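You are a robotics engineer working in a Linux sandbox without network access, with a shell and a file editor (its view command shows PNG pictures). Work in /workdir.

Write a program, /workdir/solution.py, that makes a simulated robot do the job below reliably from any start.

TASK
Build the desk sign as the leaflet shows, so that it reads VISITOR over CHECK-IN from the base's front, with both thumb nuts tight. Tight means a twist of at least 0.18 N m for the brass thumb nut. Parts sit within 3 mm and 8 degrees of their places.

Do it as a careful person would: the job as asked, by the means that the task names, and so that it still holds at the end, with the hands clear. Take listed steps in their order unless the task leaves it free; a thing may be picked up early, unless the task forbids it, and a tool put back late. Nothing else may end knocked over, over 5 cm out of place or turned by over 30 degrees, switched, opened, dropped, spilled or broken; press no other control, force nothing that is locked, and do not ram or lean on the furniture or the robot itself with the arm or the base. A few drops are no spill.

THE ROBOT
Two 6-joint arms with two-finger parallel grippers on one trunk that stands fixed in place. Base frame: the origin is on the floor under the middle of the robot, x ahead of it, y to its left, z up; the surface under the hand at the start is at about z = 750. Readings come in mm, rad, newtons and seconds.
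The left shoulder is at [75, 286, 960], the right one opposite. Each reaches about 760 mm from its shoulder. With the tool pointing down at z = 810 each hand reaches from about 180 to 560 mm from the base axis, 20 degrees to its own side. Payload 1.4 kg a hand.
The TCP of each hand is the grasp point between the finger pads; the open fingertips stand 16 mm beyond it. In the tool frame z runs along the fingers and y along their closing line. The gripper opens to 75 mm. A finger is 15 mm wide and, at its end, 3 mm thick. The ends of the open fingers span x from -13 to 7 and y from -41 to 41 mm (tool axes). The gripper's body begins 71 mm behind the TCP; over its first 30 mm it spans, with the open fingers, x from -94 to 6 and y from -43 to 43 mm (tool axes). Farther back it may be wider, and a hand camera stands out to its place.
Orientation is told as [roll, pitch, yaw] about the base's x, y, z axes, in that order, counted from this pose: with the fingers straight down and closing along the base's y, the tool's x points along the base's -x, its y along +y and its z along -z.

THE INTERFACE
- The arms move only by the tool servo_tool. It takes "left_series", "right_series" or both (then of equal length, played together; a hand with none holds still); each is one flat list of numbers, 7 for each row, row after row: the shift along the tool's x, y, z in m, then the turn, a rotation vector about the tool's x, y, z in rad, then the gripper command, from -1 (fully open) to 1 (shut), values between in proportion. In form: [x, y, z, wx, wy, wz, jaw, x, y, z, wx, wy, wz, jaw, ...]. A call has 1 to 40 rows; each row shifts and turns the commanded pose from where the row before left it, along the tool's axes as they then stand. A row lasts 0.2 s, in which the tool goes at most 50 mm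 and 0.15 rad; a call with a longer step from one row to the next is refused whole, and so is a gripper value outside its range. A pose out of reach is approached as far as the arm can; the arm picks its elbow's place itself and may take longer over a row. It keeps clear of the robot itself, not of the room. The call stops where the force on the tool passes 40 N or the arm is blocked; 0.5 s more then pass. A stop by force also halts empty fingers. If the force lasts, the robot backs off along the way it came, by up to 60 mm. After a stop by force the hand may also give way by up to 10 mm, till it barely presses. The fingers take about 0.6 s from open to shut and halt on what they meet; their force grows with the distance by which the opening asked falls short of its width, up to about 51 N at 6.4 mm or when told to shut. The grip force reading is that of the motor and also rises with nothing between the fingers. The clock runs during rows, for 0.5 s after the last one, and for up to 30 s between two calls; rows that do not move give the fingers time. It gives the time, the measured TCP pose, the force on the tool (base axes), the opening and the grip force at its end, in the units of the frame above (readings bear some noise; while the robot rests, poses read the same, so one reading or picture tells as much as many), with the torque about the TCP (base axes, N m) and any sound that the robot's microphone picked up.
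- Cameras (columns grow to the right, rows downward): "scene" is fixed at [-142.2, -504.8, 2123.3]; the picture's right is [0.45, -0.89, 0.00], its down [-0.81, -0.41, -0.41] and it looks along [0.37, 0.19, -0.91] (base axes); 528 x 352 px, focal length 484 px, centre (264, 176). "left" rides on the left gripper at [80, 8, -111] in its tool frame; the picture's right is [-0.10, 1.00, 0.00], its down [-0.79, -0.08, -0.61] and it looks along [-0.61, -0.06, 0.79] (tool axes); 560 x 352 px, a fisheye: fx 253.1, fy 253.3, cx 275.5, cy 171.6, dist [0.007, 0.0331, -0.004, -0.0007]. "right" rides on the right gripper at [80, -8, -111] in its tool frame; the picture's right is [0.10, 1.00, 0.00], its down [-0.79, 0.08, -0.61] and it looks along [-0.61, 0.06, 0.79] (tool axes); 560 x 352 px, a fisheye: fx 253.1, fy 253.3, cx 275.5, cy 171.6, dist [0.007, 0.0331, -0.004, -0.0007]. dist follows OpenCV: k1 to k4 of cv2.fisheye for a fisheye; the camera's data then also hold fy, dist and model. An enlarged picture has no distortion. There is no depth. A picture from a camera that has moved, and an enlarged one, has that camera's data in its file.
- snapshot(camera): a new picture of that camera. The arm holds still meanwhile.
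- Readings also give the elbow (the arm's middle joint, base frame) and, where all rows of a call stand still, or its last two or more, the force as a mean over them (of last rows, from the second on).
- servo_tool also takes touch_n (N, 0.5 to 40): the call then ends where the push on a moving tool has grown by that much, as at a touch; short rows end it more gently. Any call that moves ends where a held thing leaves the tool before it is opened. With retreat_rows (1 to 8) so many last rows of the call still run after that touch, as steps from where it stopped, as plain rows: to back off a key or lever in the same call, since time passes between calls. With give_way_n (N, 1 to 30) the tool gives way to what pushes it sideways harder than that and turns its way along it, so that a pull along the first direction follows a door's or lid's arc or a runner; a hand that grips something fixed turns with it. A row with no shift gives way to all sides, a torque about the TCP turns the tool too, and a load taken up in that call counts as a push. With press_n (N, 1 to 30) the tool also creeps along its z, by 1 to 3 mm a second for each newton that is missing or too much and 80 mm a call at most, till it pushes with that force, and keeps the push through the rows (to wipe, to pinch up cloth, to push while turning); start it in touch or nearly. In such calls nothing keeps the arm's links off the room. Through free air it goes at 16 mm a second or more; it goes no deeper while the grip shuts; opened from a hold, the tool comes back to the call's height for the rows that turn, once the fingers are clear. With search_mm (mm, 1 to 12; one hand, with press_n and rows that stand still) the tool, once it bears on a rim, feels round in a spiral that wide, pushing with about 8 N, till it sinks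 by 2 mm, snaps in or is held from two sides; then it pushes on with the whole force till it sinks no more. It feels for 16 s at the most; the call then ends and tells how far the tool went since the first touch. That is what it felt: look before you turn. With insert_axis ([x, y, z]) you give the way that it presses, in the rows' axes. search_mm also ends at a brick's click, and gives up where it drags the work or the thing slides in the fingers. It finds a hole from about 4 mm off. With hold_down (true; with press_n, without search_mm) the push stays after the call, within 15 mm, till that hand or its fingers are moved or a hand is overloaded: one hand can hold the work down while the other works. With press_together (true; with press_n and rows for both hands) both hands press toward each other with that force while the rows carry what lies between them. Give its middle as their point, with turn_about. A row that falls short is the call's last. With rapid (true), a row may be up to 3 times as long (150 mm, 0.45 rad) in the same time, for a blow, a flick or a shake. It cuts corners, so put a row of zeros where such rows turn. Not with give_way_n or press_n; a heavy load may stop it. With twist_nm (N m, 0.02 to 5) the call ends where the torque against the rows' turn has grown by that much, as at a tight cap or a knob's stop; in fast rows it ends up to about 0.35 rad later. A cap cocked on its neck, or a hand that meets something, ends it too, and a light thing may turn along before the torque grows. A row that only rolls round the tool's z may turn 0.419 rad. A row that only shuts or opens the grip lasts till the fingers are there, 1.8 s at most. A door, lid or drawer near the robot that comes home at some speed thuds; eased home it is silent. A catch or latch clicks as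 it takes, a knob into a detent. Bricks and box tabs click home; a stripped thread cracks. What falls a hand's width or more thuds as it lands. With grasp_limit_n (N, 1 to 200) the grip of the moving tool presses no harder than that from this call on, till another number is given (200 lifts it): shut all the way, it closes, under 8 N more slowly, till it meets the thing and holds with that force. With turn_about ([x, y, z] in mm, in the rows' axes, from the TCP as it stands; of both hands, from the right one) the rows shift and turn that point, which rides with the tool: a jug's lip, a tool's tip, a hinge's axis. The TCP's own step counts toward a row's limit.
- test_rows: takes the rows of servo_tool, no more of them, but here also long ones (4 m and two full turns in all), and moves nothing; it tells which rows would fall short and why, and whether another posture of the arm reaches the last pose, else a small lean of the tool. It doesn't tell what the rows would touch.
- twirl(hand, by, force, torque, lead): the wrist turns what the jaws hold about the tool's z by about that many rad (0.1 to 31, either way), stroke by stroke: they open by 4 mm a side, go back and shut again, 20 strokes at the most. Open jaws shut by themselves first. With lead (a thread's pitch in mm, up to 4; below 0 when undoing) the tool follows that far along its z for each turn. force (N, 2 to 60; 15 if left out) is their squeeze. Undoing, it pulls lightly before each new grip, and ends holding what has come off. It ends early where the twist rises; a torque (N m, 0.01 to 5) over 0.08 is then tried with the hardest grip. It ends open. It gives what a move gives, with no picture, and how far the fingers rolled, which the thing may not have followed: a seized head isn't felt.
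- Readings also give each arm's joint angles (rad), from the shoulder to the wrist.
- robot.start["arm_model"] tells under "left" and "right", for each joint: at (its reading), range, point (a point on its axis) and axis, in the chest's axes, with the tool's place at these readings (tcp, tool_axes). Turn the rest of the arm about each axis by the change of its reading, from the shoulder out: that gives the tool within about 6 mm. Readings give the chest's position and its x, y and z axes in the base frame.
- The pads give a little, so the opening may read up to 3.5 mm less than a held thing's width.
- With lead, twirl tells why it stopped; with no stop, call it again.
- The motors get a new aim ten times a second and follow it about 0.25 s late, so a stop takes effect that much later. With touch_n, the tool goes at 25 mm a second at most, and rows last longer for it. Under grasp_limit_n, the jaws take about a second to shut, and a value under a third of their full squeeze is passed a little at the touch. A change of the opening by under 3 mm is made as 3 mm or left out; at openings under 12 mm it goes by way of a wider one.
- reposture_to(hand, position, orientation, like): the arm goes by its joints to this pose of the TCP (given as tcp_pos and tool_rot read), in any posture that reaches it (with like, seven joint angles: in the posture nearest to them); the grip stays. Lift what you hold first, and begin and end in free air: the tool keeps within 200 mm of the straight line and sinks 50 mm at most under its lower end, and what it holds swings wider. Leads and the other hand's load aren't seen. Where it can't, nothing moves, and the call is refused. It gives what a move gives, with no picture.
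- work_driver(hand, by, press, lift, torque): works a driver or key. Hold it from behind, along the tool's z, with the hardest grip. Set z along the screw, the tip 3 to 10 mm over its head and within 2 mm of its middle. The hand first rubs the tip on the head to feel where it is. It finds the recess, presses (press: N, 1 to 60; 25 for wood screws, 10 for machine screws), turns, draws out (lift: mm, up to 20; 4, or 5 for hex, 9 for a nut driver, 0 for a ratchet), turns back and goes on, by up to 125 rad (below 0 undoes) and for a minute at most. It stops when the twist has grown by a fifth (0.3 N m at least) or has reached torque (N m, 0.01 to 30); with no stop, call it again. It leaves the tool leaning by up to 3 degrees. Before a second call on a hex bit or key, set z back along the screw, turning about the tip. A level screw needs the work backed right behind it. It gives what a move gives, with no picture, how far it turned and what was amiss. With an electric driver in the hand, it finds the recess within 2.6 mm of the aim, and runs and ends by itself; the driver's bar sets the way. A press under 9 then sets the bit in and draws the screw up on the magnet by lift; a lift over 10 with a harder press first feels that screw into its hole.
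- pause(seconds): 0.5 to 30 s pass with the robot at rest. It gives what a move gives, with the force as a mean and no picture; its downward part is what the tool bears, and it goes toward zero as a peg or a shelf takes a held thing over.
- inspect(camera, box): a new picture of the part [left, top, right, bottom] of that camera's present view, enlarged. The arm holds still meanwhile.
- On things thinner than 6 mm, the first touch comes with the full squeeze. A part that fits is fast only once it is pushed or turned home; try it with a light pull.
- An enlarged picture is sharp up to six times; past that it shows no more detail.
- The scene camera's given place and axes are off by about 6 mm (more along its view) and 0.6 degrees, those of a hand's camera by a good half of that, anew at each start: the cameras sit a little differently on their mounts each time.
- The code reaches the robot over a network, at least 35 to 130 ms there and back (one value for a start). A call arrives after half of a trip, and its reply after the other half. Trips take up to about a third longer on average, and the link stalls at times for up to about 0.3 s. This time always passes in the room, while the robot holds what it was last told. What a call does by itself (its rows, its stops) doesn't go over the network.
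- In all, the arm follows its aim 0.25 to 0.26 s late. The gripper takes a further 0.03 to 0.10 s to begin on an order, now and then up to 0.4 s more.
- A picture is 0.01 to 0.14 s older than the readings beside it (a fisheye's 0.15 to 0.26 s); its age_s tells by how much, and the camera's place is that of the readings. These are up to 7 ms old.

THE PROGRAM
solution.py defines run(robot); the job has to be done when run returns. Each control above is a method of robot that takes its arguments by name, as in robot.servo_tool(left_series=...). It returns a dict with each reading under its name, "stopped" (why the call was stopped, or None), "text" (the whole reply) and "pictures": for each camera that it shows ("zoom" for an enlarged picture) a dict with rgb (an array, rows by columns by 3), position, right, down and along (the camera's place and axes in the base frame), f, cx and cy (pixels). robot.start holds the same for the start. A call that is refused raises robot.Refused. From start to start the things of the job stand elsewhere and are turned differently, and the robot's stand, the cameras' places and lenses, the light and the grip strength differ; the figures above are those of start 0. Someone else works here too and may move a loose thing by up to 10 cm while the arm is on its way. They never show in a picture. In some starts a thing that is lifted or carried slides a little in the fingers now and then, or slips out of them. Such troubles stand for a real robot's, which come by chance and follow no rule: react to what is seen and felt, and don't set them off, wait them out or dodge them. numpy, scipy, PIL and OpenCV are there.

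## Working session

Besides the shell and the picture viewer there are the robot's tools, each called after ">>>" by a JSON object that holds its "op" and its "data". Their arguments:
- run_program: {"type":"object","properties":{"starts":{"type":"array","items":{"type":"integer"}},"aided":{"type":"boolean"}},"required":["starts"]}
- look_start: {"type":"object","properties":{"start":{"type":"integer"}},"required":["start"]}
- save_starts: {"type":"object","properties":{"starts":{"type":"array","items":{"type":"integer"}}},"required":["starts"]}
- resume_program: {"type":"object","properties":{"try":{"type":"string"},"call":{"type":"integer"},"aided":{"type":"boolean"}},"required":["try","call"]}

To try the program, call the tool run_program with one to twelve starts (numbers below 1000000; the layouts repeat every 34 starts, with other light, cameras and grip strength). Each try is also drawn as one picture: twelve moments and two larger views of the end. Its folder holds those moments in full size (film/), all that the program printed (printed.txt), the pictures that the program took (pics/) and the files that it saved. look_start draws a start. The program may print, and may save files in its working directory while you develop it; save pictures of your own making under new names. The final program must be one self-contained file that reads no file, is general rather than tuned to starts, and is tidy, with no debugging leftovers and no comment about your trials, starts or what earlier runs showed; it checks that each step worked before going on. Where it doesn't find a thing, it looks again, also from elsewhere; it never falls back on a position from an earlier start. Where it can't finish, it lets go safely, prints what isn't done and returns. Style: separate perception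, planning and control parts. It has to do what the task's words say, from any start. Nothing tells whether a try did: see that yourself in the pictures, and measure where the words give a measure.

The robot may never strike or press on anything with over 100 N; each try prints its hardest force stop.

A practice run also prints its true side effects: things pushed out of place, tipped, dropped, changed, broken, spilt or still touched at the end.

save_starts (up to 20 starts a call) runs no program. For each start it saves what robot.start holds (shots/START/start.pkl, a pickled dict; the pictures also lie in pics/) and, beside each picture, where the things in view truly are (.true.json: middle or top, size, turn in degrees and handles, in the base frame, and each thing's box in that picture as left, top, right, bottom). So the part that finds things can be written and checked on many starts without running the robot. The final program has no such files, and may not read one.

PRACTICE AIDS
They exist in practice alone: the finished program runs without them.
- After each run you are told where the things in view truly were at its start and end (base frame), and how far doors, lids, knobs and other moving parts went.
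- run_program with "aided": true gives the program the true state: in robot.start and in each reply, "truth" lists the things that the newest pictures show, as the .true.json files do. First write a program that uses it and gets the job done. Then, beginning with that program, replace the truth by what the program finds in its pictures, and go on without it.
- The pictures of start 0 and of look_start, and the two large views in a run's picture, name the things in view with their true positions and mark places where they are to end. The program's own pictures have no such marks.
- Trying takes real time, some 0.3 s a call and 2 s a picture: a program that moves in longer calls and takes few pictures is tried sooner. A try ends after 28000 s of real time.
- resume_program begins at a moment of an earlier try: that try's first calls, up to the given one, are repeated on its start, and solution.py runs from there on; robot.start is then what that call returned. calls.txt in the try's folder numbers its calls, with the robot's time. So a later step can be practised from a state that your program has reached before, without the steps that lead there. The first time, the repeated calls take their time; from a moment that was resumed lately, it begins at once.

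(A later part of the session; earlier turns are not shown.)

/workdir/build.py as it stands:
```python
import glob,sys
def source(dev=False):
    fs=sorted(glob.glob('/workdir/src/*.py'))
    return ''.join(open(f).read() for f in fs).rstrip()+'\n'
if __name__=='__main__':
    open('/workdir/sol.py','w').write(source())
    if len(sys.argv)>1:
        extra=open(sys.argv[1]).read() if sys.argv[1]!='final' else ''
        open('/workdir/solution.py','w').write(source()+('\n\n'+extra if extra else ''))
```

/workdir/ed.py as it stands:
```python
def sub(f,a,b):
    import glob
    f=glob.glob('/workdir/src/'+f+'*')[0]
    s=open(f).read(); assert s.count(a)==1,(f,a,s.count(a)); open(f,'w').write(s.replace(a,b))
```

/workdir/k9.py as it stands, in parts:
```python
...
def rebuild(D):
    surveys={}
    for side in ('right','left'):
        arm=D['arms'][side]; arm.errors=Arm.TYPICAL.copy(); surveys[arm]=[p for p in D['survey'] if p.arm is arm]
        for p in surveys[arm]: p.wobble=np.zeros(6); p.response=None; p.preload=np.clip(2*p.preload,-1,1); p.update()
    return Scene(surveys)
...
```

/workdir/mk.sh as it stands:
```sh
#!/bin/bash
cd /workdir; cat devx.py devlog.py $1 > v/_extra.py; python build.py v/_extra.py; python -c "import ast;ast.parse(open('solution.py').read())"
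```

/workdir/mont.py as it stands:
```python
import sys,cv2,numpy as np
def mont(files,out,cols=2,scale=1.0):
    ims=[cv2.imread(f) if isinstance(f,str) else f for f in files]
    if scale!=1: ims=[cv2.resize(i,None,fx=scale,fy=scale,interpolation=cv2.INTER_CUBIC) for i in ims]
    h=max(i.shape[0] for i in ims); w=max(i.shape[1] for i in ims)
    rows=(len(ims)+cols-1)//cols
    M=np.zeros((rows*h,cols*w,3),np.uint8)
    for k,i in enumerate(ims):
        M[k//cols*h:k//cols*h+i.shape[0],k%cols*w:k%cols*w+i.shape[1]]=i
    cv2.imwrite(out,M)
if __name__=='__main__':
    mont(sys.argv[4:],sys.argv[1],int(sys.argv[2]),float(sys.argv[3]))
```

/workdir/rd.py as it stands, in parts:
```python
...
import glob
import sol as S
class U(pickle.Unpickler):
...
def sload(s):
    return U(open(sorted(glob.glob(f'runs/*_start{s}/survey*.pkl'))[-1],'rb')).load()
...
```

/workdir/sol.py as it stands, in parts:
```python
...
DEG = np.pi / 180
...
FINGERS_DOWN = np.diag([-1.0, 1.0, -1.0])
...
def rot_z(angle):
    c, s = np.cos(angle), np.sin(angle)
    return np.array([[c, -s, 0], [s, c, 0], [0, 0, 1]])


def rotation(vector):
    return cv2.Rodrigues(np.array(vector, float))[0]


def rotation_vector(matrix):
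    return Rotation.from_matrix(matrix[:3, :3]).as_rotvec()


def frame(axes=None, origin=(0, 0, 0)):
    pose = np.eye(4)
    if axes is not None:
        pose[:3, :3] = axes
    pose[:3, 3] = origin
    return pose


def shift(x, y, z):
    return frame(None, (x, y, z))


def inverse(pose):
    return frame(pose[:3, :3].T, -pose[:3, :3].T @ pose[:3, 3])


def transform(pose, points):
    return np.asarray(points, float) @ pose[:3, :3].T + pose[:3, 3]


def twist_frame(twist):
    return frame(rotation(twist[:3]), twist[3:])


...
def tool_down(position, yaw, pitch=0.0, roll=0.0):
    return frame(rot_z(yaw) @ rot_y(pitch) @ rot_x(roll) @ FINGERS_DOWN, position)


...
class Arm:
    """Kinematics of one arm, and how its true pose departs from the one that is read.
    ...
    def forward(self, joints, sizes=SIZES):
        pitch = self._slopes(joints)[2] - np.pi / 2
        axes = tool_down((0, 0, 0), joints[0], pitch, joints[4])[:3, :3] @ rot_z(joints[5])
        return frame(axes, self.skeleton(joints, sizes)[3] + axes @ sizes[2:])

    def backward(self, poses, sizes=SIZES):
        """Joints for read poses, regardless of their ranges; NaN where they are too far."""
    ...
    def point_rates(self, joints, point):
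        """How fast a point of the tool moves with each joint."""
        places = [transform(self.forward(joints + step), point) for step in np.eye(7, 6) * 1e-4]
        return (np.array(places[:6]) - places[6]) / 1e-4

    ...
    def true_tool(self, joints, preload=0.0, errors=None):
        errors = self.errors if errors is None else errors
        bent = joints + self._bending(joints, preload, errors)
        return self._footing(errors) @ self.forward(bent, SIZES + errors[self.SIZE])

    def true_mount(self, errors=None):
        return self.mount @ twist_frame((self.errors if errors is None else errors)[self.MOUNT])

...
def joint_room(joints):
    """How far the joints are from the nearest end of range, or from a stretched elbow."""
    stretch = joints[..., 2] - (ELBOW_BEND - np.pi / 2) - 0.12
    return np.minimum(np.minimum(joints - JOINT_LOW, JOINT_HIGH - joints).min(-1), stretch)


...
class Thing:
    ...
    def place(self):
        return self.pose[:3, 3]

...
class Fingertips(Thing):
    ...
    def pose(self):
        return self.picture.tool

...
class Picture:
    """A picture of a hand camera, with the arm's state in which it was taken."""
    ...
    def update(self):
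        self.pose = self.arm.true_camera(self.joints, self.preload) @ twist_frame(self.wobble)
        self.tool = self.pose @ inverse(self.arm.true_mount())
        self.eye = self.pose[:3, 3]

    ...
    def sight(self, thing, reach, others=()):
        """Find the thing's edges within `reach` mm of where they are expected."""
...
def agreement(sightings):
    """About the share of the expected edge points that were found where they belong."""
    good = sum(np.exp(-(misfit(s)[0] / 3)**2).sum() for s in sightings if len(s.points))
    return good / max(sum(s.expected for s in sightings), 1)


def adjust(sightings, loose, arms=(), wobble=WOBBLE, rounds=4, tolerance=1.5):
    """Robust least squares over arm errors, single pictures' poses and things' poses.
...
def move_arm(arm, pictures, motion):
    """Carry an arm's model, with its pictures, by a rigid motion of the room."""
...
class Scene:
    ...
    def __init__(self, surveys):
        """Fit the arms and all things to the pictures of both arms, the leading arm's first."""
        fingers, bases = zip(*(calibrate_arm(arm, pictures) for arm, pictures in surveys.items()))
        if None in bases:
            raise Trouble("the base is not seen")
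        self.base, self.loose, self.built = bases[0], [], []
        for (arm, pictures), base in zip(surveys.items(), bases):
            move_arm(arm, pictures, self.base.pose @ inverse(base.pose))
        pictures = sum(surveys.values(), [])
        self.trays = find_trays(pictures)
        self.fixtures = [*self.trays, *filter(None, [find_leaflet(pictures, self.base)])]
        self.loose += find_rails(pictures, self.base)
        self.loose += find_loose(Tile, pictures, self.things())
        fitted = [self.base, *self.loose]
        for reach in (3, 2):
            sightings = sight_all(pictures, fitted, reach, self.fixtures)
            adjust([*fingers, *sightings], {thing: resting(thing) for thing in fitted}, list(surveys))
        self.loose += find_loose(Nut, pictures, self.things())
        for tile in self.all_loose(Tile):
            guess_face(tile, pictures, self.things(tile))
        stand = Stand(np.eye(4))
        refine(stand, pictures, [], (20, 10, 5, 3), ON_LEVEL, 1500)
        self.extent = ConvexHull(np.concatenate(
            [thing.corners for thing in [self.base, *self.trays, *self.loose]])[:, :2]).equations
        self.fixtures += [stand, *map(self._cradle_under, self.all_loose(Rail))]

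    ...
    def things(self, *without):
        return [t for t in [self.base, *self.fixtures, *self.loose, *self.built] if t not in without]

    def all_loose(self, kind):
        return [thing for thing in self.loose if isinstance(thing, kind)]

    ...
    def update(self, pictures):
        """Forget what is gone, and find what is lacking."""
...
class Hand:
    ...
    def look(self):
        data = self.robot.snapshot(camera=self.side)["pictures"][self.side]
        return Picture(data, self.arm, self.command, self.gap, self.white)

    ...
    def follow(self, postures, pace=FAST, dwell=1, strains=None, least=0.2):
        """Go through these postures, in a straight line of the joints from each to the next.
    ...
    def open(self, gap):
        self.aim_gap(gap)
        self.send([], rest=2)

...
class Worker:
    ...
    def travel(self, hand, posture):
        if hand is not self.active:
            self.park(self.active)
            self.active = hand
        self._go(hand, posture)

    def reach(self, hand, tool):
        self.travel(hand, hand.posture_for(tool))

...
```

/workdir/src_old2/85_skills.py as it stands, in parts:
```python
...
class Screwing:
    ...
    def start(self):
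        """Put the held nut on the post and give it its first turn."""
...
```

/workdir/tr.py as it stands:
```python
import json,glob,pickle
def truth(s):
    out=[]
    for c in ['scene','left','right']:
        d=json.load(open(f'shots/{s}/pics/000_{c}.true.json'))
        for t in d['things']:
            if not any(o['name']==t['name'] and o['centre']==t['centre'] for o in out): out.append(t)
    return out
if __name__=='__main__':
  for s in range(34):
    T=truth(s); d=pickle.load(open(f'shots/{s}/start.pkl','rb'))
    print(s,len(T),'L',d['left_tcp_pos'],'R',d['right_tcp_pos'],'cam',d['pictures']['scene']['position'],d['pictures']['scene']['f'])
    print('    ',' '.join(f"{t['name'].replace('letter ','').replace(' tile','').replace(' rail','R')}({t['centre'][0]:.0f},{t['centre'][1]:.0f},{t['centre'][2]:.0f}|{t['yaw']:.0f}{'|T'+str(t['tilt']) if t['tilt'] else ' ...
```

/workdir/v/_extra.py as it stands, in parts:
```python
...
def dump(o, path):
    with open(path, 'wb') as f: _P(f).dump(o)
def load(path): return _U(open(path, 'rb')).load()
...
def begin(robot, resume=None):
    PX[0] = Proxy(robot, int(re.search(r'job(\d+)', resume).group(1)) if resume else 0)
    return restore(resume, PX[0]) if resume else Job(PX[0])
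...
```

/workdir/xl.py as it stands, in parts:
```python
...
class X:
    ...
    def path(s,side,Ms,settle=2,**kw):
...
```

```bash
cd /workdir && cat > q13.py <<'E'
from rd import *
from k9 import rebuild
def gauge(s,tiles):
    pairs=[(t,min(tiles,key=lambda m:np.linalg.norm(m.place-t['centre']))) for t in truth(s%34) if 'tile' in t['name']]
    pairs=[(t,m) for t,m in pairs if np.linalg.norm(m.place-t['centre'])<30]
    a,b=np.array([(t['centre'][0]+1j*t['centre'][1],m.place[0]+1j*m.place[1]) for t,m in pairs]).T; r=((a-a.mean())*(b-b.mean()).conj()).sum(); r/=abs(r)
    o=a.mean()-r*b.mean(); return frame(rot_z(np.angle(r)),(o.real,o.imag,0))
if __name__=='__main__':
  out=[]
  for s in [1,17,23,24,25,26,27,28,29,30,33,3,31,32]:
    D=sload(s); G=gauge(s,D['scene'].all_loose(Tile))
    st=pickle.load(open(f'shots/{s}/start.pkl','rb'))
    for side,arm in D['arms'].items():
        if len(arm.errors)!=35: continue
        move_arm(arm,[],G); e=arm.errors/Arm.UNITS
        read=frame(Rotation.from_euler('xyz',st[side+'_tool_rot']).as_matrix()@FINGERS_DOWN,st[side+'_tcp_pos'])
        j=arm.backward(read); sg=np.sign(arm.foot[1])
        j2=arm.backward(tool_down((350,sg*200,800),0,0))
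        print(s,side[0],'g',-G[:2,3].round(0),e[:6].round(1),e[6:12].round(1),'start',read[:3,3].round(),(arm.true_tool(j)-read)[:3,3].round(1),'work',(arm.true_tool(j2)-arm.forward(j2))[:3,3].round(1))
        out.append((s,side,arm,j))
  pickle.dump(out,open('v/arms.pkl','wb'))
E
NB=1 python q13.py
```

```text
29 r g [12. -2.] [-0.1  0.5  0.  -1.1  1.2 -3.2] [-0.1 -1.1 -0.2 -4.5  1.8 -2.9] start [ 268. -453.  971.] [-0.3 -1.3 -0.3] work [0.  0.9 0.9]
29 l g [12. -2.] [-0.1  0.5  0.1 -4.4  0.7 -0.5] [ -0.1  -1.   -0.2 -19.6   0.8  -1.9] start [300. 142. 973.] [-3.1 -7.8 -0.3] work [-0.4 -4.1 -0.1]
30 r g [10. -2.] [ 0.4  0.5 -0.1 -1.7 -2.2 -1.4] [ 0.  -0.9  0.3 -7.5  3.  -1.3] start [ 265. -458.  971.] [-2.6 -4.3  2.3] work [1.1 1.1 1.4]
30 l g [10. -2.] [-0.3  0.5  0.2 -1.4  0.5 -1.3] [ 0.1 -0.9  0.2 -6.2  0.2 -1.5] start [305. 137. 973.] [-0.9 -1.8  0.8] work [0.1 0.1 1.3]
33 r g [4. 1.] [ 0.1  0.6  0.3  0.2 -0.4 -0.2] [ 0.  -1.2  0.1  1.7  0.5 -2.3] start [ 255. -476.  972.] [-0.1  1.5 -0.4] work [ 0.1 -1.5  0.8]
33 l g [4. 1.] [-0.2  0.7  0.3 -2.2  0.5  3. ] [ 0.  -1.7  0.  -9.2 -2.9 -2.5] start [270. 450. 968.] [-2.1  4.1 -0.1] work [ 0.6 -0.8  0.8]
3 r g [ 5. -2.] [ 0.2  0.4 -0.  -1.7 -1.4 -1.9] [ 0.1 -0.7  0.1 -7.4  4.  -1.7] start [ 271. -457.  970.] [-2.9 -3.5  1.1] work [0.7 1.6 1.1]
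3 l g [ 5. -2.] [-0.1  0.5  0.3  0.7  0.5 -1.1] [ 0.1 -1.   0.   3.1  0.4 -2.2] start [296. 153. 998.] [0.2 2.7 0.7] work [0.4 3.1 1.4]
31 r g [ 6. -1.] [ 0.3  0.5 -0.2 -0.7 -0.8  0.2] [ 0.1 -1.  -0.  -3.6  1.6 -2.9] start [ 293. -417. 1017.] [-1.5 -1.   1.3] work [1.1 1.1 1.2]
31 l g [ 6. -1.] [-0.1  0.5  0.3  1.   0.3  0.4] [ 0.2 -1.1 -0.1  3.8  0.8 -2.1] start [338. 205. 974.] [-1.2  2.4  1.8] work [-0.4  3.8  1.6]
32 r g [-11.  -1.] [-0.2  0.2  0.5  6.4  1.2 -0. ] [-0.  -0.3 -0.  28.  -3.  -5.7] start [ 232. -494.  973.] [ 8.3 19.2 -0.3] work [-1.2 -9.2  2. ]
32 l g [-11.  -1.] [ 0.1  0.6  0.5  0.6 -1.6 -0.5] [ 0.5 -1.6  0.   3.8  3.  -2.6] start [284. 425. 969.] [ 2.1 -1.9  1.2] work [0.1 3.5 1.1]
```

```bash
cd /workdir && cat > q14.py <<'E'
from rd import *
A=pickle.load(open('v/arms.pkl','rb'))
res=[]
for x in range(250,480,30):
  for z in (760,800,850,900,960):
    E=[]
    for s,side,arm,j in A:
        j2=arm.backward(tool_down((x,arm.foot[1],z),0,0))
        E.append((arm.true_tool(j2)-arm.forward(j2))[:3,3])
    E=np.array(E); res.append((E.std(0).sum(),x,z,E.mean(0),E.std(0)))
for r in sorted(res,key=lambda r:r[0])[:6]: print(r)
arm=A[0][2]; j=arm.backward(tool_down((res[0][1]*0+350,arm.foot[1],800),0,0)); M=arm.point_rates(j,np.zeros(3)); print(j,M.round())
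R=np.array([a.errors[9:12]+a.errors[:6]@M for _,_,a,_ in A]); print(R.round(1),R.mean(0),R.std(0))
E
NB=1 python q14.py; python - <<'E'
import os; os.environ['NB']='1'
import sys; sys.path.insert(0,'/workdir'); os.chdir('/workdir')
from off import *
for s in range(34):
    T=[t for t in truth(s) if 'tile' in t['name']]
    d=sorted((min(np.hypot(t['centre'][0]-60,t['centre'][1]-y) for y in(-300,300)).round(),t['name'][7:8]) for t in T)[-2:]
    print(s,d,end='; ')
E
```

```text
(1.3637840262264964, 400, 960, array([-0.36,  0.28,  1.5 ]), array([0.38, 0.39, 0.59]))
(1.391979113545385, 430, 960, array([-0.2 ,  0.29,  1.42]), array([0.42, 0.36, 0.62]))
(1.4086644696416428, 400, 900, array([-0.22,  0.37,  1.52]), array([0.45, 0.38, 0.58]))
(1.415209683743356, 430, 900, array([-0.13,  0.38,  1.45]), array([0.45, 0.37, 0.59]))
(1.4193189271839253, 370, 960, array([-0.49,  0.28,  1.51]), array([0.36, 0.47, 0.59]))
(1.478541613313771, 370, 900, array([-0.3 ,  0.37,  1.54]), array([0.44, 0.46, 0.58]))
[0.   0.46 2.02 0.66 0.   0.  ] [[  -0.  290.    0.]
 [-160.    0. -270.]
 [-397.    0. -154.]
 [-240.    0.   44.]
 [   0.  166.    0.]
 [   0.   44.    0.]]
[[-1.6  2.4 -6.2]
 [-2.7  1.9 -7.6]
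 [-1.3 -2.5 -4.8]
 [-2.9 -0.9 -5.3]
 [-3.1 -0.3 -5.9]
 [-4.2 -0.1 -8.2]
 [-0.9 -0.4 -4.7]
 [-3.2  0.5 -4.8]
 [-1.   0.9 -5.5]
 [-3.6  1.5 -4.3]
 [-2.8 -0.5 -3.1]
 [-3.7 -1.6 -6.5]] [-2.58  0.09 -5.58] [1.07 1.36 1.36]
0 [(480.0, 'o'), (586.0, 'k')]; 1 [(580.0, 'e'), (620.0, 'k')]; 2 [(610.0, 'e'), (622.0, 'k')]; 3 [(588.0, 'e'), (639.0, 'k')]; 4 [(540.0, 'e'), (602.0, 'k')]; 5 [(475.0, 'o'), (564.0, 'e')]; 6 [(514.0, 'k'), (515.0, 'e')]; 7 [(597.0, 'k'), (608.0, 'e')]; 8 [(562.0, 'e'), (662.0, 'o')]; 9 [(546.0, 'e'), (625.0, 'k')]; 10 [(613.0, 'k'), (637.0, 'o')]; 11 [(542.0, 'e'), (603.0, 'o')]; 12 [(513.0, 'e'), (531.0, 'o')]; 13 [(580.0, 'k'), (591.0, 'o')]; 14 [(539.0, 'o'), (543.0, 'k')]; 15 [(430.0, 'o'), (484.0, 'e')]; 16 [(550.0, 'k'), (599.0, 'o')]; 17 [(541.0, 'o'), (564.0, 'e')]; 18 [(608.0, 'k'), (675.0, 'o')]; 19 [(464.0, 'e'), (523.0, 'k')]; 20 [(536.0, 'k'), (584.0, 'e')]; 21 [(570.0, 'e'), (623.0, 'k')]; 22 [(590.0, 'k'), (592.0, 'o')]; 23 [(539.0, 'e'), (573.0, 'o')]; 24 [(549.0, 'o'), (554.0, 'i')]; 25 [(495.0, 'k'), (567.0, 'o')]; 26 [(609.0, 'e'), (638.0, 'o')]; 27 [(508.0, 'o'), (589.0, 'e')]; 28 [(465.0, 'o'), (516.0, 'k')]; 29 [(446.0, 'k'), (564.0, 'e')]; 30 [(568.0, 'e'), (606.0, 'o')]; 31 [(471.0, 'k'), (541.0, 'e')]; 32 [(626.0, 'e'), (730.0, 'o')]; 33 [(582.0, 'k'), (598.0, 'o')]; 
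```

```bash
cd /workdir && grep -n "joint_room\|\.errors\|_footing\|true_mount(\|move_arm" src/*.py | grep -v "^src/20_arm"; cat src/10_geometry.py | sed -n 1,121p; sed -n 154,166p runs/025_start31/log.txt | cut -c1-200
```

```text
src/40_picture.py:53:        self.tool = self.pose @ inverse(self.arm.true_mount())
src/40_picture.py:109:        eye = self.arm.true_mount()[:3, 3]
src/45_adjust.py:54:            gradient[columns[arm]] = (arm.errors - Arm.TYPICAL) / Arm.SPREAD
src/45_adjust.py:83:            arm.errors = arm.errors + step[columns[arm]] * Arm.SPREAD
src/45_adjust.py:151:        gradient = np.r_[free * (arm.errors - Arm.TYPICAL) / Arm.SPREAD, np.zeros(count)]
src/45_adjust.py:153:        arm.errors = arm.errors + step[:len(free)] * Arm.SPREAD
src/50_find.py:315:def move_arm(arm, pictures, motion):
src/50_find.py:318:    moved = inverse(foot) @ motion @ foot @ twist_frame(arm.errors[Arm.FOOT])
src/50_find.py:319:    arm.errors[Arm.FOOT] = np.r_[rotation_vector(moved), moved[:3, 3]]
src/60_scene.py:21:            move_arm(arm, pictures, self.base.pose @ inverse(base.pose))
src/70_plan.py:87:        if posture is None or joint_room(posture) < 0.01 or not obstacles.allow_leg(
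src/70_plan.py:189:        postures = postures[joint_room(postures) > 0.05]
src/70_plan.py:194:        self.postures, self.cameras = postures[keep], tools[keep] @ arm.true_mount()
src/75_grasps.py:103:            room = joint_room(arm.rough_joints(placed))
src/75_grasps.py:132:    return (3 * (1 + tool[2, 2]) + 6 / clear + 0.1 / joint_room(joints)
src/90_worker.py:53:            hand.arm.errors = Arm.TYPICAL.copy()

# ======================================================================================
# Geometry
# ======================================================================================

DEG = np.pi / 180
UP = np.array([0.0, 0.0, 1.0])
FINGERS_DOWN = np.diag([-1.0, 1.0, -1.0])


def rot_x(angle):
    c, s = np.cos(angle), np.sin(angle)
    return np.array([[1, 0, 0], [0, c, -s], [0, s, c]])


def rot_y(angle):
    c, s = np.cos(angle), np.sin(angle)
    return np.array([[c, 0, s], [0, 1, 0], [-s, 0, c]])


def rot_z(angle):
    c, s = np.cos(angle), np.sin(angle)
    return np.array([[c, -s, 0], [s, c, 0], [0, 0, 1]])


def rotation(vector):
    return cv2.Rodrigues(np.array(vector, float))[0]


def rotation_vector(matrix):
    return Rotation.from_matrix(matrix[:3, :3]).as_rotvec()


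def frame(axes=None, origin=(0, 0, 0)):
    pose = np.eye(4)
    if axes is not None:
        pose[:3, :3] = axes
    pose[:3, 3] = origin
    return pose


def shift(x, y, z):
    return frame(None, (x, y, z))


def inverse(pose):
    return frame(pose[:3, :3].T, -pose[:3, :3].T @ pose[:3, 3])


def transform(pose, points):
    return np.asarray(points, float) @ pose[:3, :3].T + pose[:3, 3]


def twist_frame(twist):
    return frame(rotation(twist[:3]), twist[3:])


def nudged(pose, twist):
    """The pose turned about its own origin and shifted, both along the base's axes."""
    return frame(rotation(twist[:3]) @ pose[:3, :3], pose[:3, 3] + twist[3:])


def difference(start, goal):
    """The twist by which `start` has to be nudged to become `goal`."""
    return np.r_[rotation_vector(goal[:3, :3] @ start[:3, :3].T), goal[:3, 3] - start[:3, 3]]


def raised(pose, height):
    return shift(0, 0, height) @ pose


def heading(vector):
    return np.arctan2(vector[1], vector[0])


def unit(vectors):
    return vectors / np.maximum(np.linalg.norm(vectors, axis=-1, keepdims=True), 1e-12)


def tool_down(position, yaw, pitch=0.0, roll=0.0):
    return frame(rot_z(yaw) @ rot_y(pitch) @ rot_x(roll) @ FINGERS_DOWN, position)


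def box_corners(low, high):
    return np.array(list(itertools.product(*zip(low, high))), float)


def circle(radius, height, count, centre=(0, 0)):
    angles = (np.arange(count) + 0.5) * 2 * np.pi / count
    return np.c_[centre[0] + radius * np.cos(angles), centre[1] + radius * np.sin(angles),
                 np.full(count, float(height))]


class Solid:
    """A convex body, given by its corners."""

    def __init__(self, corners):
        self.corners = np.array(corners, float)
        self.planes = np.unique(ConvexHull(self.corners).equations.round(5), axis=0)

    @classmethod
    def box(cls, low, high):
        return cls(box_corners(low, high))

    @classmethod
    def cylinder(cls, radius, bottom, top, centre=(0, 0)):
        return cls(np.r_[circle(radius, bottom, 12, centre), circle(radius, top, 12, centre)])

    def distance(self, points):
        """How far points lie outside the nearest face's plane; negative inside."""
        return (points @ self.planes[:, :3].T + self.planes[:, 3]).max(axis=-1)

    def hides(self, eye, points, margin=0.0):
        """Which sight lines from the eye to the points pass through the body."""
        outside = self.planes[:, :3] @ eye + self.planes[:, 3] - margin
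        rate = (points - eye) @ self.planes[:, :3].T
        crossing = -outside / np.where(np.abs(rate) < 1e-9, 1e-9, rate)
        enters = np.where(rate <= -1e-9, crossing, 0).max(axis=-1)
        leaves = np.where(rate > -1e-9, crossing, 1).min(axis=-1)
        return enters < np.minimum(leaves, 1)

  541.6 #249 STEP put_tile CHECK-IN 5
  541.6 #249  pick left Tile-@[190 323 756] [190.4 323.  756. ] z[-1.  0. -0.] yaw45 w30 z[ 0.87  0.   -0.5 ] tip[-0.  0. 13.] c4.5
  549.5 #252   confirm Tile-@[189 322 757] fit 0.91 [ 0.   0.   0.3 -1.4 -1.5  0.9]
  560.9 #258   held gap 29.0
  570.6 #260   in hand fit 0.96 (tool axes) [ 0.1  1.   0.2  0.8 -0.  -0.1]
  580.3 #266   REPLY t: 580.3 | left_tcp_pos: [209.3, -100.0, 816.4] | left_tool_rot: [0.0, -1.105, -1.579] | left_wrist_force: [-0.6, 3.3, 3.7] | left_moment: [0.01, -0.02, -0.01] | left_finger_gap: 
  580.3 #266 TROUBLE the left arm stopped: stopped in row 7 (left hand): the arm was blocked (arm near the robot's body); the commanded pose is now the measured one None < send follow line withdraw re
  580.3 #266 STEP recover
  583.9 #269   REPLY t: 583.9 | left_tcp_pos: [216.0, -94.2, 820.2] | left_tool_rot: [0.026, -1.108, -1.588] | left_wrist_force: [-0.8, 4.5, 4.2] | left_moment: [0.04, -0.02, -0.03] | left_finger_gap:
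  583.9 #269 TROUBLE the left arm stopped: stopped in row 4 (left hand): the arm was blocked (hand on the robot's body); the commanded pose is now the measured one None < send follow line withdraw rel
  583.9 #269 STEP recover
  590.6 #273  search Tile [ 220. -128.  774.]
  618.3 #284  now ['Rail@[ 410 -101  764]', 'Rail@[484 -76 764]', 'TileI@[192 -58 774]', 'TileT@[314 319 774]', 'TileV@[227 136 774]', 'TileR@[532 154 774]', 'TileI@[ 431 -453  779]', 'TileO@[ 470 -27
```

```bash
cd /workdir && cp -r src src_old3 && cat > src/20_arm.py <<'E'

# ======================================================================================
# Models: the arms
# ======================================================================================

SIZES = np.array([264.0, 252.24, 44.0, 0.0, 166.3])  # upper arm, forearm, from wrist to TCP
WRIST_LINK, ELBOW_BEND = 74.0, 1.811
JOINT_LOW = np.array([-2.2, -1.536, 0.035, -1.536, -1.536, -2.059])
JOINT_HIGH = np.array([2.2, 2.059, 3.054, 1.536, 1.536, 2.059])
HOME = np.array([0.0, 0.33, 1.62, np.pi - 1.95, 0.0, 0.0])
MAX_GAP = 75.0


class Arm:
    """Kinematics of one arm, and how its true pose departs from the one that is read.

    Joints: azimuth, shoulder, elbow, wrist pitch, wrist roll, spin. The errors are joint
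    offsets, the foot's tilt and the TCP's error at HOME, the camera's mount, sag under gravity,
    backlash and link sizes. The readings are zeroed at HOME by a shift of the whole arm.
    """

    OFFSET, FOOT, MOUNT, SAG, PLAY, SIZE = (slice(0, 6), slice(6, 12), slice(12, 18), slice(18, 24),
                                            slice(24, 30), slice(30, 35))
    UNITS = np.repeat([DEG, 1.0, DEG, 1.0, DEG, 1.0], [9, 3, 3, 3, 12, 5])
    TYPICAL = UNITS * np.r_[(0, 0.5, 0, -0.5, 0, 0), (0.1, -0.95, 0, -0.3, 0.3, 1.5), np.zeros(6),
                            (0.32, 0, 0.07, 0.13, 0.7, -0.6), (-0.15, -0.06, -0.03, -0.05, -0.09, -0.07),
                            (1.2, 0.4, 0.6, 0, -1.9)]
    SPREAD = UNITS * np.r_[(0.5, 0.25, 0.45, 2.5, 2.0, 2.3), (0.25, 0.4, 0.2, 0.8, 0.8, 1.0),
                           (0.22, 0.24, 0.16, 2.2, 2.2, 4.3), (0.08, 0.25, 0.03, 0.06, 0.06, 0.2),
                           [0.025] * 6, (0.7, 0.7, 0.8, 0.6, 0.6)]

    def __init__(self, side, mount):
        self.side, self.mount = side, mount
        self.foot = np.array([60.0, -300.0 if side == "right" else 300.0, 960.0])
        self.assume(self.TYPICAL)

    def assume(self, errors):
        """Take these to be the arm's errors."""
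        self.errors, self.sizes, self.zeroing = errors, SIZES + errors[self.SIZE], np.zeros(3)
        self.true_mount = self.mount @ twist_frame(errors[self.MOUNT])
        self.footing = frame(rotation(errors[self.FOOT][:3]), self.foot) @ shift(*-self.foot)
        self.zeroing = (self.forward(HOME) - self.true_tool(HOME))[:3, 3] + errors[self.FOOT][3:]
        self.footing = shift(*self.zeroing) @ self.footing
        return self

    def carry(self, motion):
        """Change the errors so that the true poses follow a rigid motion of the room."""
        errors = self.errors.copy()
        errors[self.FOOT] = np.r_[rotation_vector(motion @ self.footing),
                                  (motion @ self.true_tool(HOME) - self.forward(HOME))[:3, 3]]
        self.assume(errors)

    @staticmethod
    def _slopes(joints):
        """How far the upper arm, the forearm and the wrist link point below the level."""
        return np.cumsum(joints[1:4]) - [np.pi / 2, ELBOW_BEND, np.pi / 2]

    def skeleton(self, joints, sizes=SIZES):
        """Places of the shoulder, the elbow and the two wrist joints."""
        slopes = self._slopes(joints)
        links = np.array([*sizes[:2], WRIST_LINK])
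        out = 20 + np.r_[0, np.cumsum(links * np.cos(slopes))]
        down = np.r_[0, np.cumsum(links * np.sin(slopes))]
        return self.foot + np.c_[out * np.cos(joints[0]), out * np.sin(joints[0]), -down]

    def forward(self, joints, sizes=SIZES):
        pitch = self._slopes(joints)[2] - np.pi / 2
        axes = tool_down((0, 0, 0), joints[0], pitch, joints[4])[:3, :3] @ rot_z(joints[5])
        return frame(axes, self.skeleton(joints, sizes)[3] + axes @ sizes[2:])

    def backward(self, poses, sizes=SIZES):
        """Joints for read poses, regardless of their ranges; NaN where they are too far."""
        axes, (upper, fore) = poses[..., :3, :3], sizes[:2]
        x, y, z = np.moveaxis(poses[..., :3, 3] - axes @ sizes[2:] - self.foot, -1, 0)
        azimuth = np.arctan2(y, x)
        cos, sin = np.cos(azimuth)[..., None], np.sin(azimuth)[..., None]
        ahead = cos * axes[..., 0, :] + sin * axes[..., 1, :]
        aside = cos * axes[..., 1, :] - sin * axes[..., 0, :]
        pitch = np.arctan2(-ahead[..., 2], -axes[..., 2, 2])
        roll, spin = np.arcsin(np.clip(aside[..., 2], -1, 1)), np.arctan2(aside[..., 0], aside[..., 1])
        out, down = np.hypot(x, y) - 20 + WRIST_LINK * np.sin(pitch), -z - WRIST_LINK * np.cos(pitch)
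        cosine = (out**2 + down**2 - upper**2 - fore**2) / (2 * upper * fore)
        bend = np.arccos(np.where(np.abs(cosine) > 1, np.nan, cosine))
        shoulder = np.pi / 2 + np.arctan2(down, out) - np.arctan2(fore * np.sin(bend), upper + fore * cosine)
        elbow = bend - np.pi / 2 + ELBOW_BEND
        return np.stack([azimuth, shoulder, elbow, pitch + np.pi - shoulder - elbow, roll, spin], -1)

    def point_rates(self, joints, point):
        """How fast a point of the tool moves with each joint."""
        places = [transform(self.forward(joints + step), point) for step in np.eye(7, 6) * 1e-4]
        return (np.array(places[:6]) - places[6]) / 1e-4

    def _stretch(self, joints):
        """The elbow's bend, and the zeroing's part along the arm as a share of its length."""
        along = self.zeroing[0] * np.cos(joints[..., 0]) + self.zeroing[1] * np.sin(joints[..., 0])
        return joints[..., 2] + np.pi / 2 - ELBOW_BEND, np.abs(along) / SIZES[:2].sum()

    def room(self, joints):
        """How far the joints are from the nearest end of range, or from too straight an elbow."""
        bend, share = self._stretch(joints)
        return np.minimum(np.minimum(joints - JOINT_LOW, JOINT_HIGH - joints).min(-1),
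                          bend - np.maximum(0.14, np.sqrt(6 * share)))

    def _bending(self, joints, preload):
        """How far the joints truly lie beyond their readings. The zeroing acts through the
        elbow, and so falls short where that is nearly straight."""
        slopes = self._slopes(joints)
        upper, fore, hand = np.cos(slopes) * [1, 1, np.cos(joints[4])]
        sideways = np.sin(slopes[2]) * np.sin(joints[4])
        loads = self.errors[self.SAG] * [upper, fore, hand, fore, hand, sideways]
        bend, share = self._stretch(joints)
        short = 2 * np.arccos(np.cos(bend / 2) * np.cos(share / np.sin(max(bend, 0.2) / 2))) - abs(bend)
        sag = np.array([0, loads[:3].sum() - 0.49 * short, loads[3] + short, loads[4] - 0.51 * short, loads[5], 0])
        return self.errors[self.OFFSET] + sag + self.errors[self.PLAY] * preload

    def true_tool(self, joints, preload=0.0):
        return self.footing @ self.forward(joints + self._bending(joints, preload), self.sizes)

    def true_camera(self, joints, preload=0.0):
        return self.true_tool(joints, preload) @ self.true_mount

    def camera_response(self, joints, preload):
        """The camera's twist, in its own axes, for one spread of each error."""
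        back = inverse(self.true_camera(joints, preload))
        moved = [back @ copy.copy(self).assume(self.errors + step).true_camera(joints, preload)
                 for step in np.diag(self.SPREAD) * 0.01]
        return np.array([np.r_[rotation_vector(m), m[:3, 3]] for m in moved]).T / 0.01

    def _true_joints(self, tools):
        return self.backward(inverse(self.footing) @ tools, self.sizes)

    def rough_joints(self, tools):
        """About the joint readings at which the tool truly has these poses."""
        return self._true_joints(tools) - self.errors[self.OFFSET]

    def joints_for(self, tool, preload=0.0, margin=0.03):
        """Joint readings at which the tool truly has this pose; None if out of reach."""
        bent = self._true_joints(tool)
        if np.isnan(bent).any():
            return None
        joints = bent - self.errors[self.OFFSET]
        for _ in range(8):
            joints, before = bent - self._bending(joints, preload), joints
            if np.abs(joints - before).max() < 0.003:
                break
        return joints if self.room(joints) > margin else None


def preload_of(command, joints):
    """To which side of its backlash each joint is driven, from -1 to 1."""
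    return np.clip((command - joints) / 0.0015, -1, 1)
E
python - <<'E'
from ed import sub
sub('40','self.arm.true_mount())','self.arm.true_mount)')
sub('40','self.arm.true_mount()[:3, 3]','self.arm.true_mount[:3, 3]')
sub('45','arm.errors = arm.errors + step[columns[arm]] * Arm.SPREAD','arm.assume(arm.errors + step[columns[arm]] * Arm.SPREAD)')
sub('45','arm.errors = arm.errors + step[:len(free)] * Arm.SPREAD','arm.assume(arm.errors + step[:len(free)] * Arm.SPREAD)')
s=open('src/50_find.py').read(); s=s[:s.index('\n\ndef move_arm')]; open('src/50_find.py','w').write(s)
sub('60','''        for (arm, pictures), base in zip(surveys.items(), bases):
            move_arm(arm, pictures, self.base.pose @ inverse(base.pose))
        pictures = sum(surveys.values(), [])
''','''        for arm, base in zip(surveys, bases):
            arm.carry(self.base.pose @ inverse(base.pose))
        pictures = sum(surveys.values(), [])
        for picture in pictures:
            picture.update()
''')
sub('70','joint_room(posture)','arm.room(posture)'); sub('70','joint_room(postures)','arm.room(postures)'); sub('70','arm.true_mount()','arm.true_mount')
sub('75','joint_room(arm.rough_joints(placed))','arm.room(arm.rough_joints(placed))'); sub('75','joint_room(joints)','arm.room(joints)')
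sub('90','hand.arm.errors = Arm.TYPICAL.copy()','hand.arm.assume(Arm.TYPICAL)')
E
cat > compat.py <<'E'
def _arm_state(self, d):
    self.__dict__.update(d)
    if 'footing' not in d and len(self.errors) == 35:
        e = self.errors.copy(); old = shift(*self.foot) @ twist_frame(e[6:12]) @ shift(*-self.foot)
        self.assume(e); self.footing = old; self.zeroing = np.zeros(3); self.carry(np.eye(4))
Arm.__setstate__ = _arm_state
E
cat compat.py >> devx.py; sed -i 's/^import sol as S$/import sol as S\nexec(open("\/workdir\/compat.py").read())/' rd.py; sed -i 's/arm.errors=Arm.TYPICAL.copy()/arm.assume(Arm.TYPICAL)/; s/p.preload=np.clip(2\*p.preload,-1,1); //' k9.py
cat > q15.py <<'E'
from q13 import *
a=Arm('right',np.eye(4)); print(a.forward(HOME)[:3,3], a.backward(tool_down((400,-300,940),0,0)))
for s in map(int,sys.argv[1:]):
    D=sload(s); t0=time.time(); sc=rebuild(D); dt=time.time()-t0; G=gauge(s,sc.all_loose(Tile))
    T=sc.all_loose(Tile); err=np.array([min((m.place-t['centre'] for m in T),key=np.linalg.norm) for t in truth(s%34) if 'tile' in t['name']])
    print(s,round(dt),len(T),'mean',err.mean(0).round(1),'max',np.abs(err).max(0).round(1),[a.zeroing.round(1) for a in D['arms'].values()],[((a.errors-a.TYPICAL)/a.SPREAD)[:12].round(1) for a in D['arms'].values()],flush=True)
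    pickle.dump((sc,D['arms']),open(f'v/sc{s}.pkl','wb'))
E
python build.py; (NB=1 python q15.py 32 31 30 > v/o1.txt &  NB=1 python q15.py 29 3 33 > v/o2.txt; wait); cat v/o1.txt v/o2.txt
```

```text
[ 371.35 -300.    934.51] [0.   0.44 1.44 1.26 0.   0.  ]
32 51 15 mean [-1.3  0.6 -0.1] max [2.2 1.3 0.5] [array([ 27. ,  -2.6, -10.6]), array([ 3.1,  3.7, -6.5])] [array([-0.3, -1.7,  0. ,  3.1,  0.6, -0. , -0.4,  1.7, -0.1, -0.6, -0.1,  0.6]), array([ 0.2,  0.4, -0.1,  0.7, -0.8, -0.2,  1.3, -1.8,  0.1, -0. , -0. ,  0.2])]
31 58 15 mean [-0.  -0.4  0. ] max [1.  1.5 0.4] [array([-3.8,  1.6, -5. ]), array([ 4.3,  0.8, -3.9])] [array([ 0.3, -0. , -1.1,  0.1, -0.4,  0.1, -0.1, -0.3,  0.1,  0.1, -0.2,  0.2]), array([-0.5, -0.2,  0. ,  0.7,  0.2,  0.2,  0.4, -0.4, -0.2, -0. ,  0.2,  0.9])]
30 52 15 mean [-0.5  0.2 -0.2] max [2.1 1.4 0.7] [array([-8.2,  3.6, -1.3]), array([-5.9,  0.7, -2.2])] [array([ 1.1,  0.1, -0.1, -0.5, -1.1, -0.6, -0.3,  0.1,  0.5, -0.2, -0.5,  0.6]), array([-0.3, -0.3,  0.3, -0.3,  0.3, -0.6, -0. ,  0.1, -0.1,  0.1,  0.5,  0.3])]
[ 371.35 -300.    934.51] [0.   0.44 1.44 1.26 0.   0.  ]
29 59 15 mean [-0.1 -0.3 -0. ] max [1.  1.4 0.2] [array([-4.4,  1.3, -4.8]), array([-19.7,   0.3,  -2.7])] [array([-0.5, -0. , -0.6, -0.1,  0.6, -1.4, -0.6, -0.4, -0.2,  0.2,  0. , -0.4]), array([-0.4, -0.3, -0.1, -1.5,  0.3, -0.2, -0.5, -0.3, -0.2, -0.2,  0. , -0.8])]
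3 55 15 mean [-0.2  0.1  0. ] max [0.9 1.  0.7] [array([-7.6,  4.1, -2.2]), array([ 3.2,  0.4, -4.6])] [array([ 0.5, -0.5, -0.2, -0.5, -0.7, -0.8,  0.1,  0.7,  0.2, -0.2, -0.6, -0.1]), array([-0.2, -0.1, -0.2,  0.7,  0.3, -0.5, -0.1, -0.1, -0.1,  0.1,  0.6,  0.2])]
33 54 15 mean [-0.2  0.1 -0.1] max [1.3 0.9 0.3] [array([ 1.5,  0.5, -3.6]), array([-9.5, -2.8, -5.2])] [array([ 0.4,  0.4,  0.3,  0.4, -0.2, -0.1, -0.2, -0.6,  0.1,  0. , -0. , -0.5]), array([-0.3,  0.7, -0.2, -0.5,  0.3,  1.3, -0.4, -1.9, -0.1, -0. , -0. , -0.4])]
```

```bash
cd /workdir && sed -i 's/HOME = np.array(\[0.0, 0.33, 1.62, np.pi - 1.95, 0.0, 0.0\])/HOME = np.array([0.0, 0.44, 1.44, 1.26, 0.0, 0.0])/' src/20_arm.py && cat > e9.py <<'E'
def run(robot):
    job = begin(robot, '/workdir/runs/025_start29/job0103.pkl'); h = job.hands['left']; sc = job.scene
    sc2, arms = load('/workdir/v/sc29.pkl'); sc = job.scene = sc2; sc.loose = [t for t in sc.loose if np.linalg.norm(t.place[:2]-(162,-508))>30]
    for k in arms: job.hands[k].arm = arms[k]; job.hands[k].lens.arm = arms[k]
    print(h.arm.zeroing)
    def probe():
        pic = h.look(); things=[sc.base,*sc.loose]
        for reach in (12,6,3,2):
            s=[pic.sight(t,reach,sc.things()) for t in things]
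            adjust(s,{},wobble=np.r_[[1*DEG]*3,[10]*3],tolerance=max(1.5,reach*2))
        j=pic.joints; R=rot_z(-j[0])@pic.pose[:3,:3]
        print(f'{agreement(s):.2f} n{sum(x.expected for x in s)}',j.round(2),(R@pic.wobble[3:]).round(1),(R@pic.wobble[:3]/DEG).round(2), h.reading['left_wrist_force'], h.arm.room(j).round(2))
    def post(b): return np.array([-0.1, 1.2 - b/2 + .1, b+.24, np.pi - (1.3-b/2) - (b+.24), 0, -1.5])
    job.travel(h, post(1.3)); probe()
    for b in (1.0,.8,.65,.55,.45,.38,.3,.22,.45):
        try: h.follow([post(b)],20); probe()
        except Trouble as t: print(t); break
E
./mk.sh e9.py; cat > q12.py <<'E'
from rd import *
import json
sc,arms=pickle.load(open('v/sc32.pkl','rb')); _,_,p=U(open('runs/025_start32/k0336_confirm.pkl','rb')).load()
sc.loose=[t for t in sc.loose if t.letter is None]
for f in sorted(glob.glob('runs/027_start32/pics/*right.png'))[-11:]:
    d=json.load(open(f[:-3]+'json')); d['rgb']=cv2.imread(f)[...,::-1].copy(); pic=Picture(d,arms['right'],p.joints,p.gap,p.white); pic.preload=0; pic.update()
    for reach in (12,6,3,2):
        s=[pic.sight(t,reach,sc.things()) for t in [sc.base,*sc.loose]]
        adjust(s,{},wobble=np.r_[[1*DEG]*3,[10]*3],tolerance=max(1.5,reach*2))
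    j=pic.joints; R=rot_z(-j[0])@pic.pose[:3,:3]
    print(f'{agreement(s):.2f}',j.round(2),'bend %.2f'%(j[2]-.24),(R@pic.wobble[3:]).round(1),(R@pic.wobble[:3]/DEG).round(2),pic.arm.room(j).round(2))
E
python q12.py
```

```text
Traceback (most recent call last):
  File "/workdir/q12.py", line 4, in <module>
    sc.loose=[t for t in sc.loose if t.letter is None]
                                     ^^^^^^^^
AttributeError: 'Rail' object has no attribute 'letter'
```

>>> {"op": "resume_program", "data": {"try": "025_start29", "call": 103}}

```text
start 29: the program ran to its end; ended at 237 s after 21 calls; force stops 0; side effects: none; picture: runs/028_start29/film.png
truly, at the start (base frame, mm): slotted rail middle [466.0, -200.0, 771.0], turned -90.0 degrees; top rail middle [404.0, -200.0, 769.0], turned -90.0 degrees; letter c tile middle [355.0, 225.0, 774.0], turned -43.0 degrees; letter h tile middle [349.0, -500.0, 779.0], turned -90.0 degrees; letter e tile middle [562.0, 44.0, 774.0], turned -24.0 degrees; letter c tile middle [162.0, -508.0, 774.0], turned 117.0 degrees; letter k tile middle [468.0, -480.0, 774.0], turned -61.0 degrees; dash tile middle [199.0, 229.0, 774.0], turned -168.0 degrees; letter i tile middle [349.0, 100.0, 779.0], turned -90.0 degrees; letter n tile middle [222.0, -182.0, 774.0], turned 70.0 degrees; letter v tile middle [224.0, 69.0, 774.0], turned -75.0 degrees; letter i tile middle [424.0, -552.0, 779.0], turned -90.0 degrees; letter s tile middle [424.0, 152.0, 779.0], turned -90.0 degrees; letter i tile middle [186.0, -322.0, 774.0], turned 85.0 degrees; letter t tile middle [195.0, -18.0, 774.0], turned -38.0 degrees; letter o tile middle [408.0, -397.0, 774.0], turned 4.0 degrees
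truly, at the end (base frame, mm): slotted rail middle [466.0, -200.0, 771.0], turned -90.0 degrees; top rail middle [404.0, -200.0, 769.0], turned -90.0 degrees; letter c tile middle [355.0, 225.0, 774.0], turned -43.0 degrees; letter h tile middle [349.0, -500.0, 779.0], turned -90.0 degrees; letter e tile middle [562.0, 44.0, 774.0], turned -24.0 degrees; letter c tile middle [310.0, -81.0, 789.0], turned -91.0 degrees; letter k tile middle [468.0, -480.0, 774.0], turned -61.0 degrees; dash tile middle [199.0, 229.0, 774.0], turned -168.0 degrees; letter i tile middle [349.0, 100.0, 779.0], turned -90.0 degrees; letter n tile middle [222.0, -182.0, 774.0], turned 70.0 degrees; letter i tile middle [424.0, -552.0, 779.0], turned -90.0 degrees; letter s tile middle [424.0, 152.0, 779.0], turned -90.0 degrees; letter i tile middle [186.0, -322.0, 774.0], turned 85.0 degrees; letter o tile middle [408.0, -397.0, 774.0], turned 4.0 degrees; letter r tile middle [402.0, 213.0, 774.0], turned 122.0 degrees; brass thumb nut middle [323.0, 27.0, 771.0], turned -19.0 degrees
[-19.65   0.31  -2.74]
0.81 n159 [-0.11  0.64  1.55  0.95 -0.02 -1.5 ] [-0.4  1.5 -0.5] [-0.75  0.51 -0.13] [-6.3, 1.8, -0.5] 0.56
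0.85 n144 [-0.1   0.8   1.24  1.1   0.02 -1.5 ] [-2.4 -2.4  1.7] [ 0.36 -0.61 -0.33] [-8.3, 0.4, -0.6] 0.44
0.71 n144 [-0.1   0.91  1.02  1.22  0.01 -1.51] [-2.9 -3.   1. ] [ 0.7  -0.74 -0.28] [-10.4, 0.8, -1.4] 0.3
0.69 n145 [-0.1   0.99  0.87  1.28 -0.   -1.5 ] [-1.2 -2.1  0.3] [ 0.35 -0.23 -0.16] [-9.4, 0.1, -0.5] 0.16
0.69 n145 [-0.1   1.02  0.8   1.32 -0.   -1.5 ] [-0.7 -1.7  0.6] [ 0.19 -0.12 -0.29] [-12.2, -0.4, -1.1] 0.08
0.73 n145 [-0.1   1.09  0.66  1.39 -0.01 -1.5 ] [ 1.1 -0.4  0.9] [-0.04 -0.21 -0.21] [-12.3, 0.7, -1.0] -0.05
0.70 n145 [-0.1   1.12  0.6   1.42 -0.   -1.5 ] [ 1.9 -0.9  1. ] [ 0.08  0.01 -0.23] [-12.5, -0.2, -1.3] -0.11
0.69 n144 [-0.1   1.15  0.53  1.46 -0.   -1.49] [ 5.5 -2.   2.3] [-0.02 -0.02 -0.35] [-11.8, 0.4, -0.9] -0.19
0.08 n138 [-0.1   1.22  0.4   1.52  0.   -1.51] [ -8.8  14.5 -49.4] [-0.83  1.39  5.09] [3.6, -0.7, 1.2] -0.32
0.14 n177 [-0.1   1.09  0.74  1.36 -0.   -1.5 ] [-31.3  -8.   -0.3] [ -2.69   0.53 -18.27] [-3.1, 0.1, -3.2] 0.02
```

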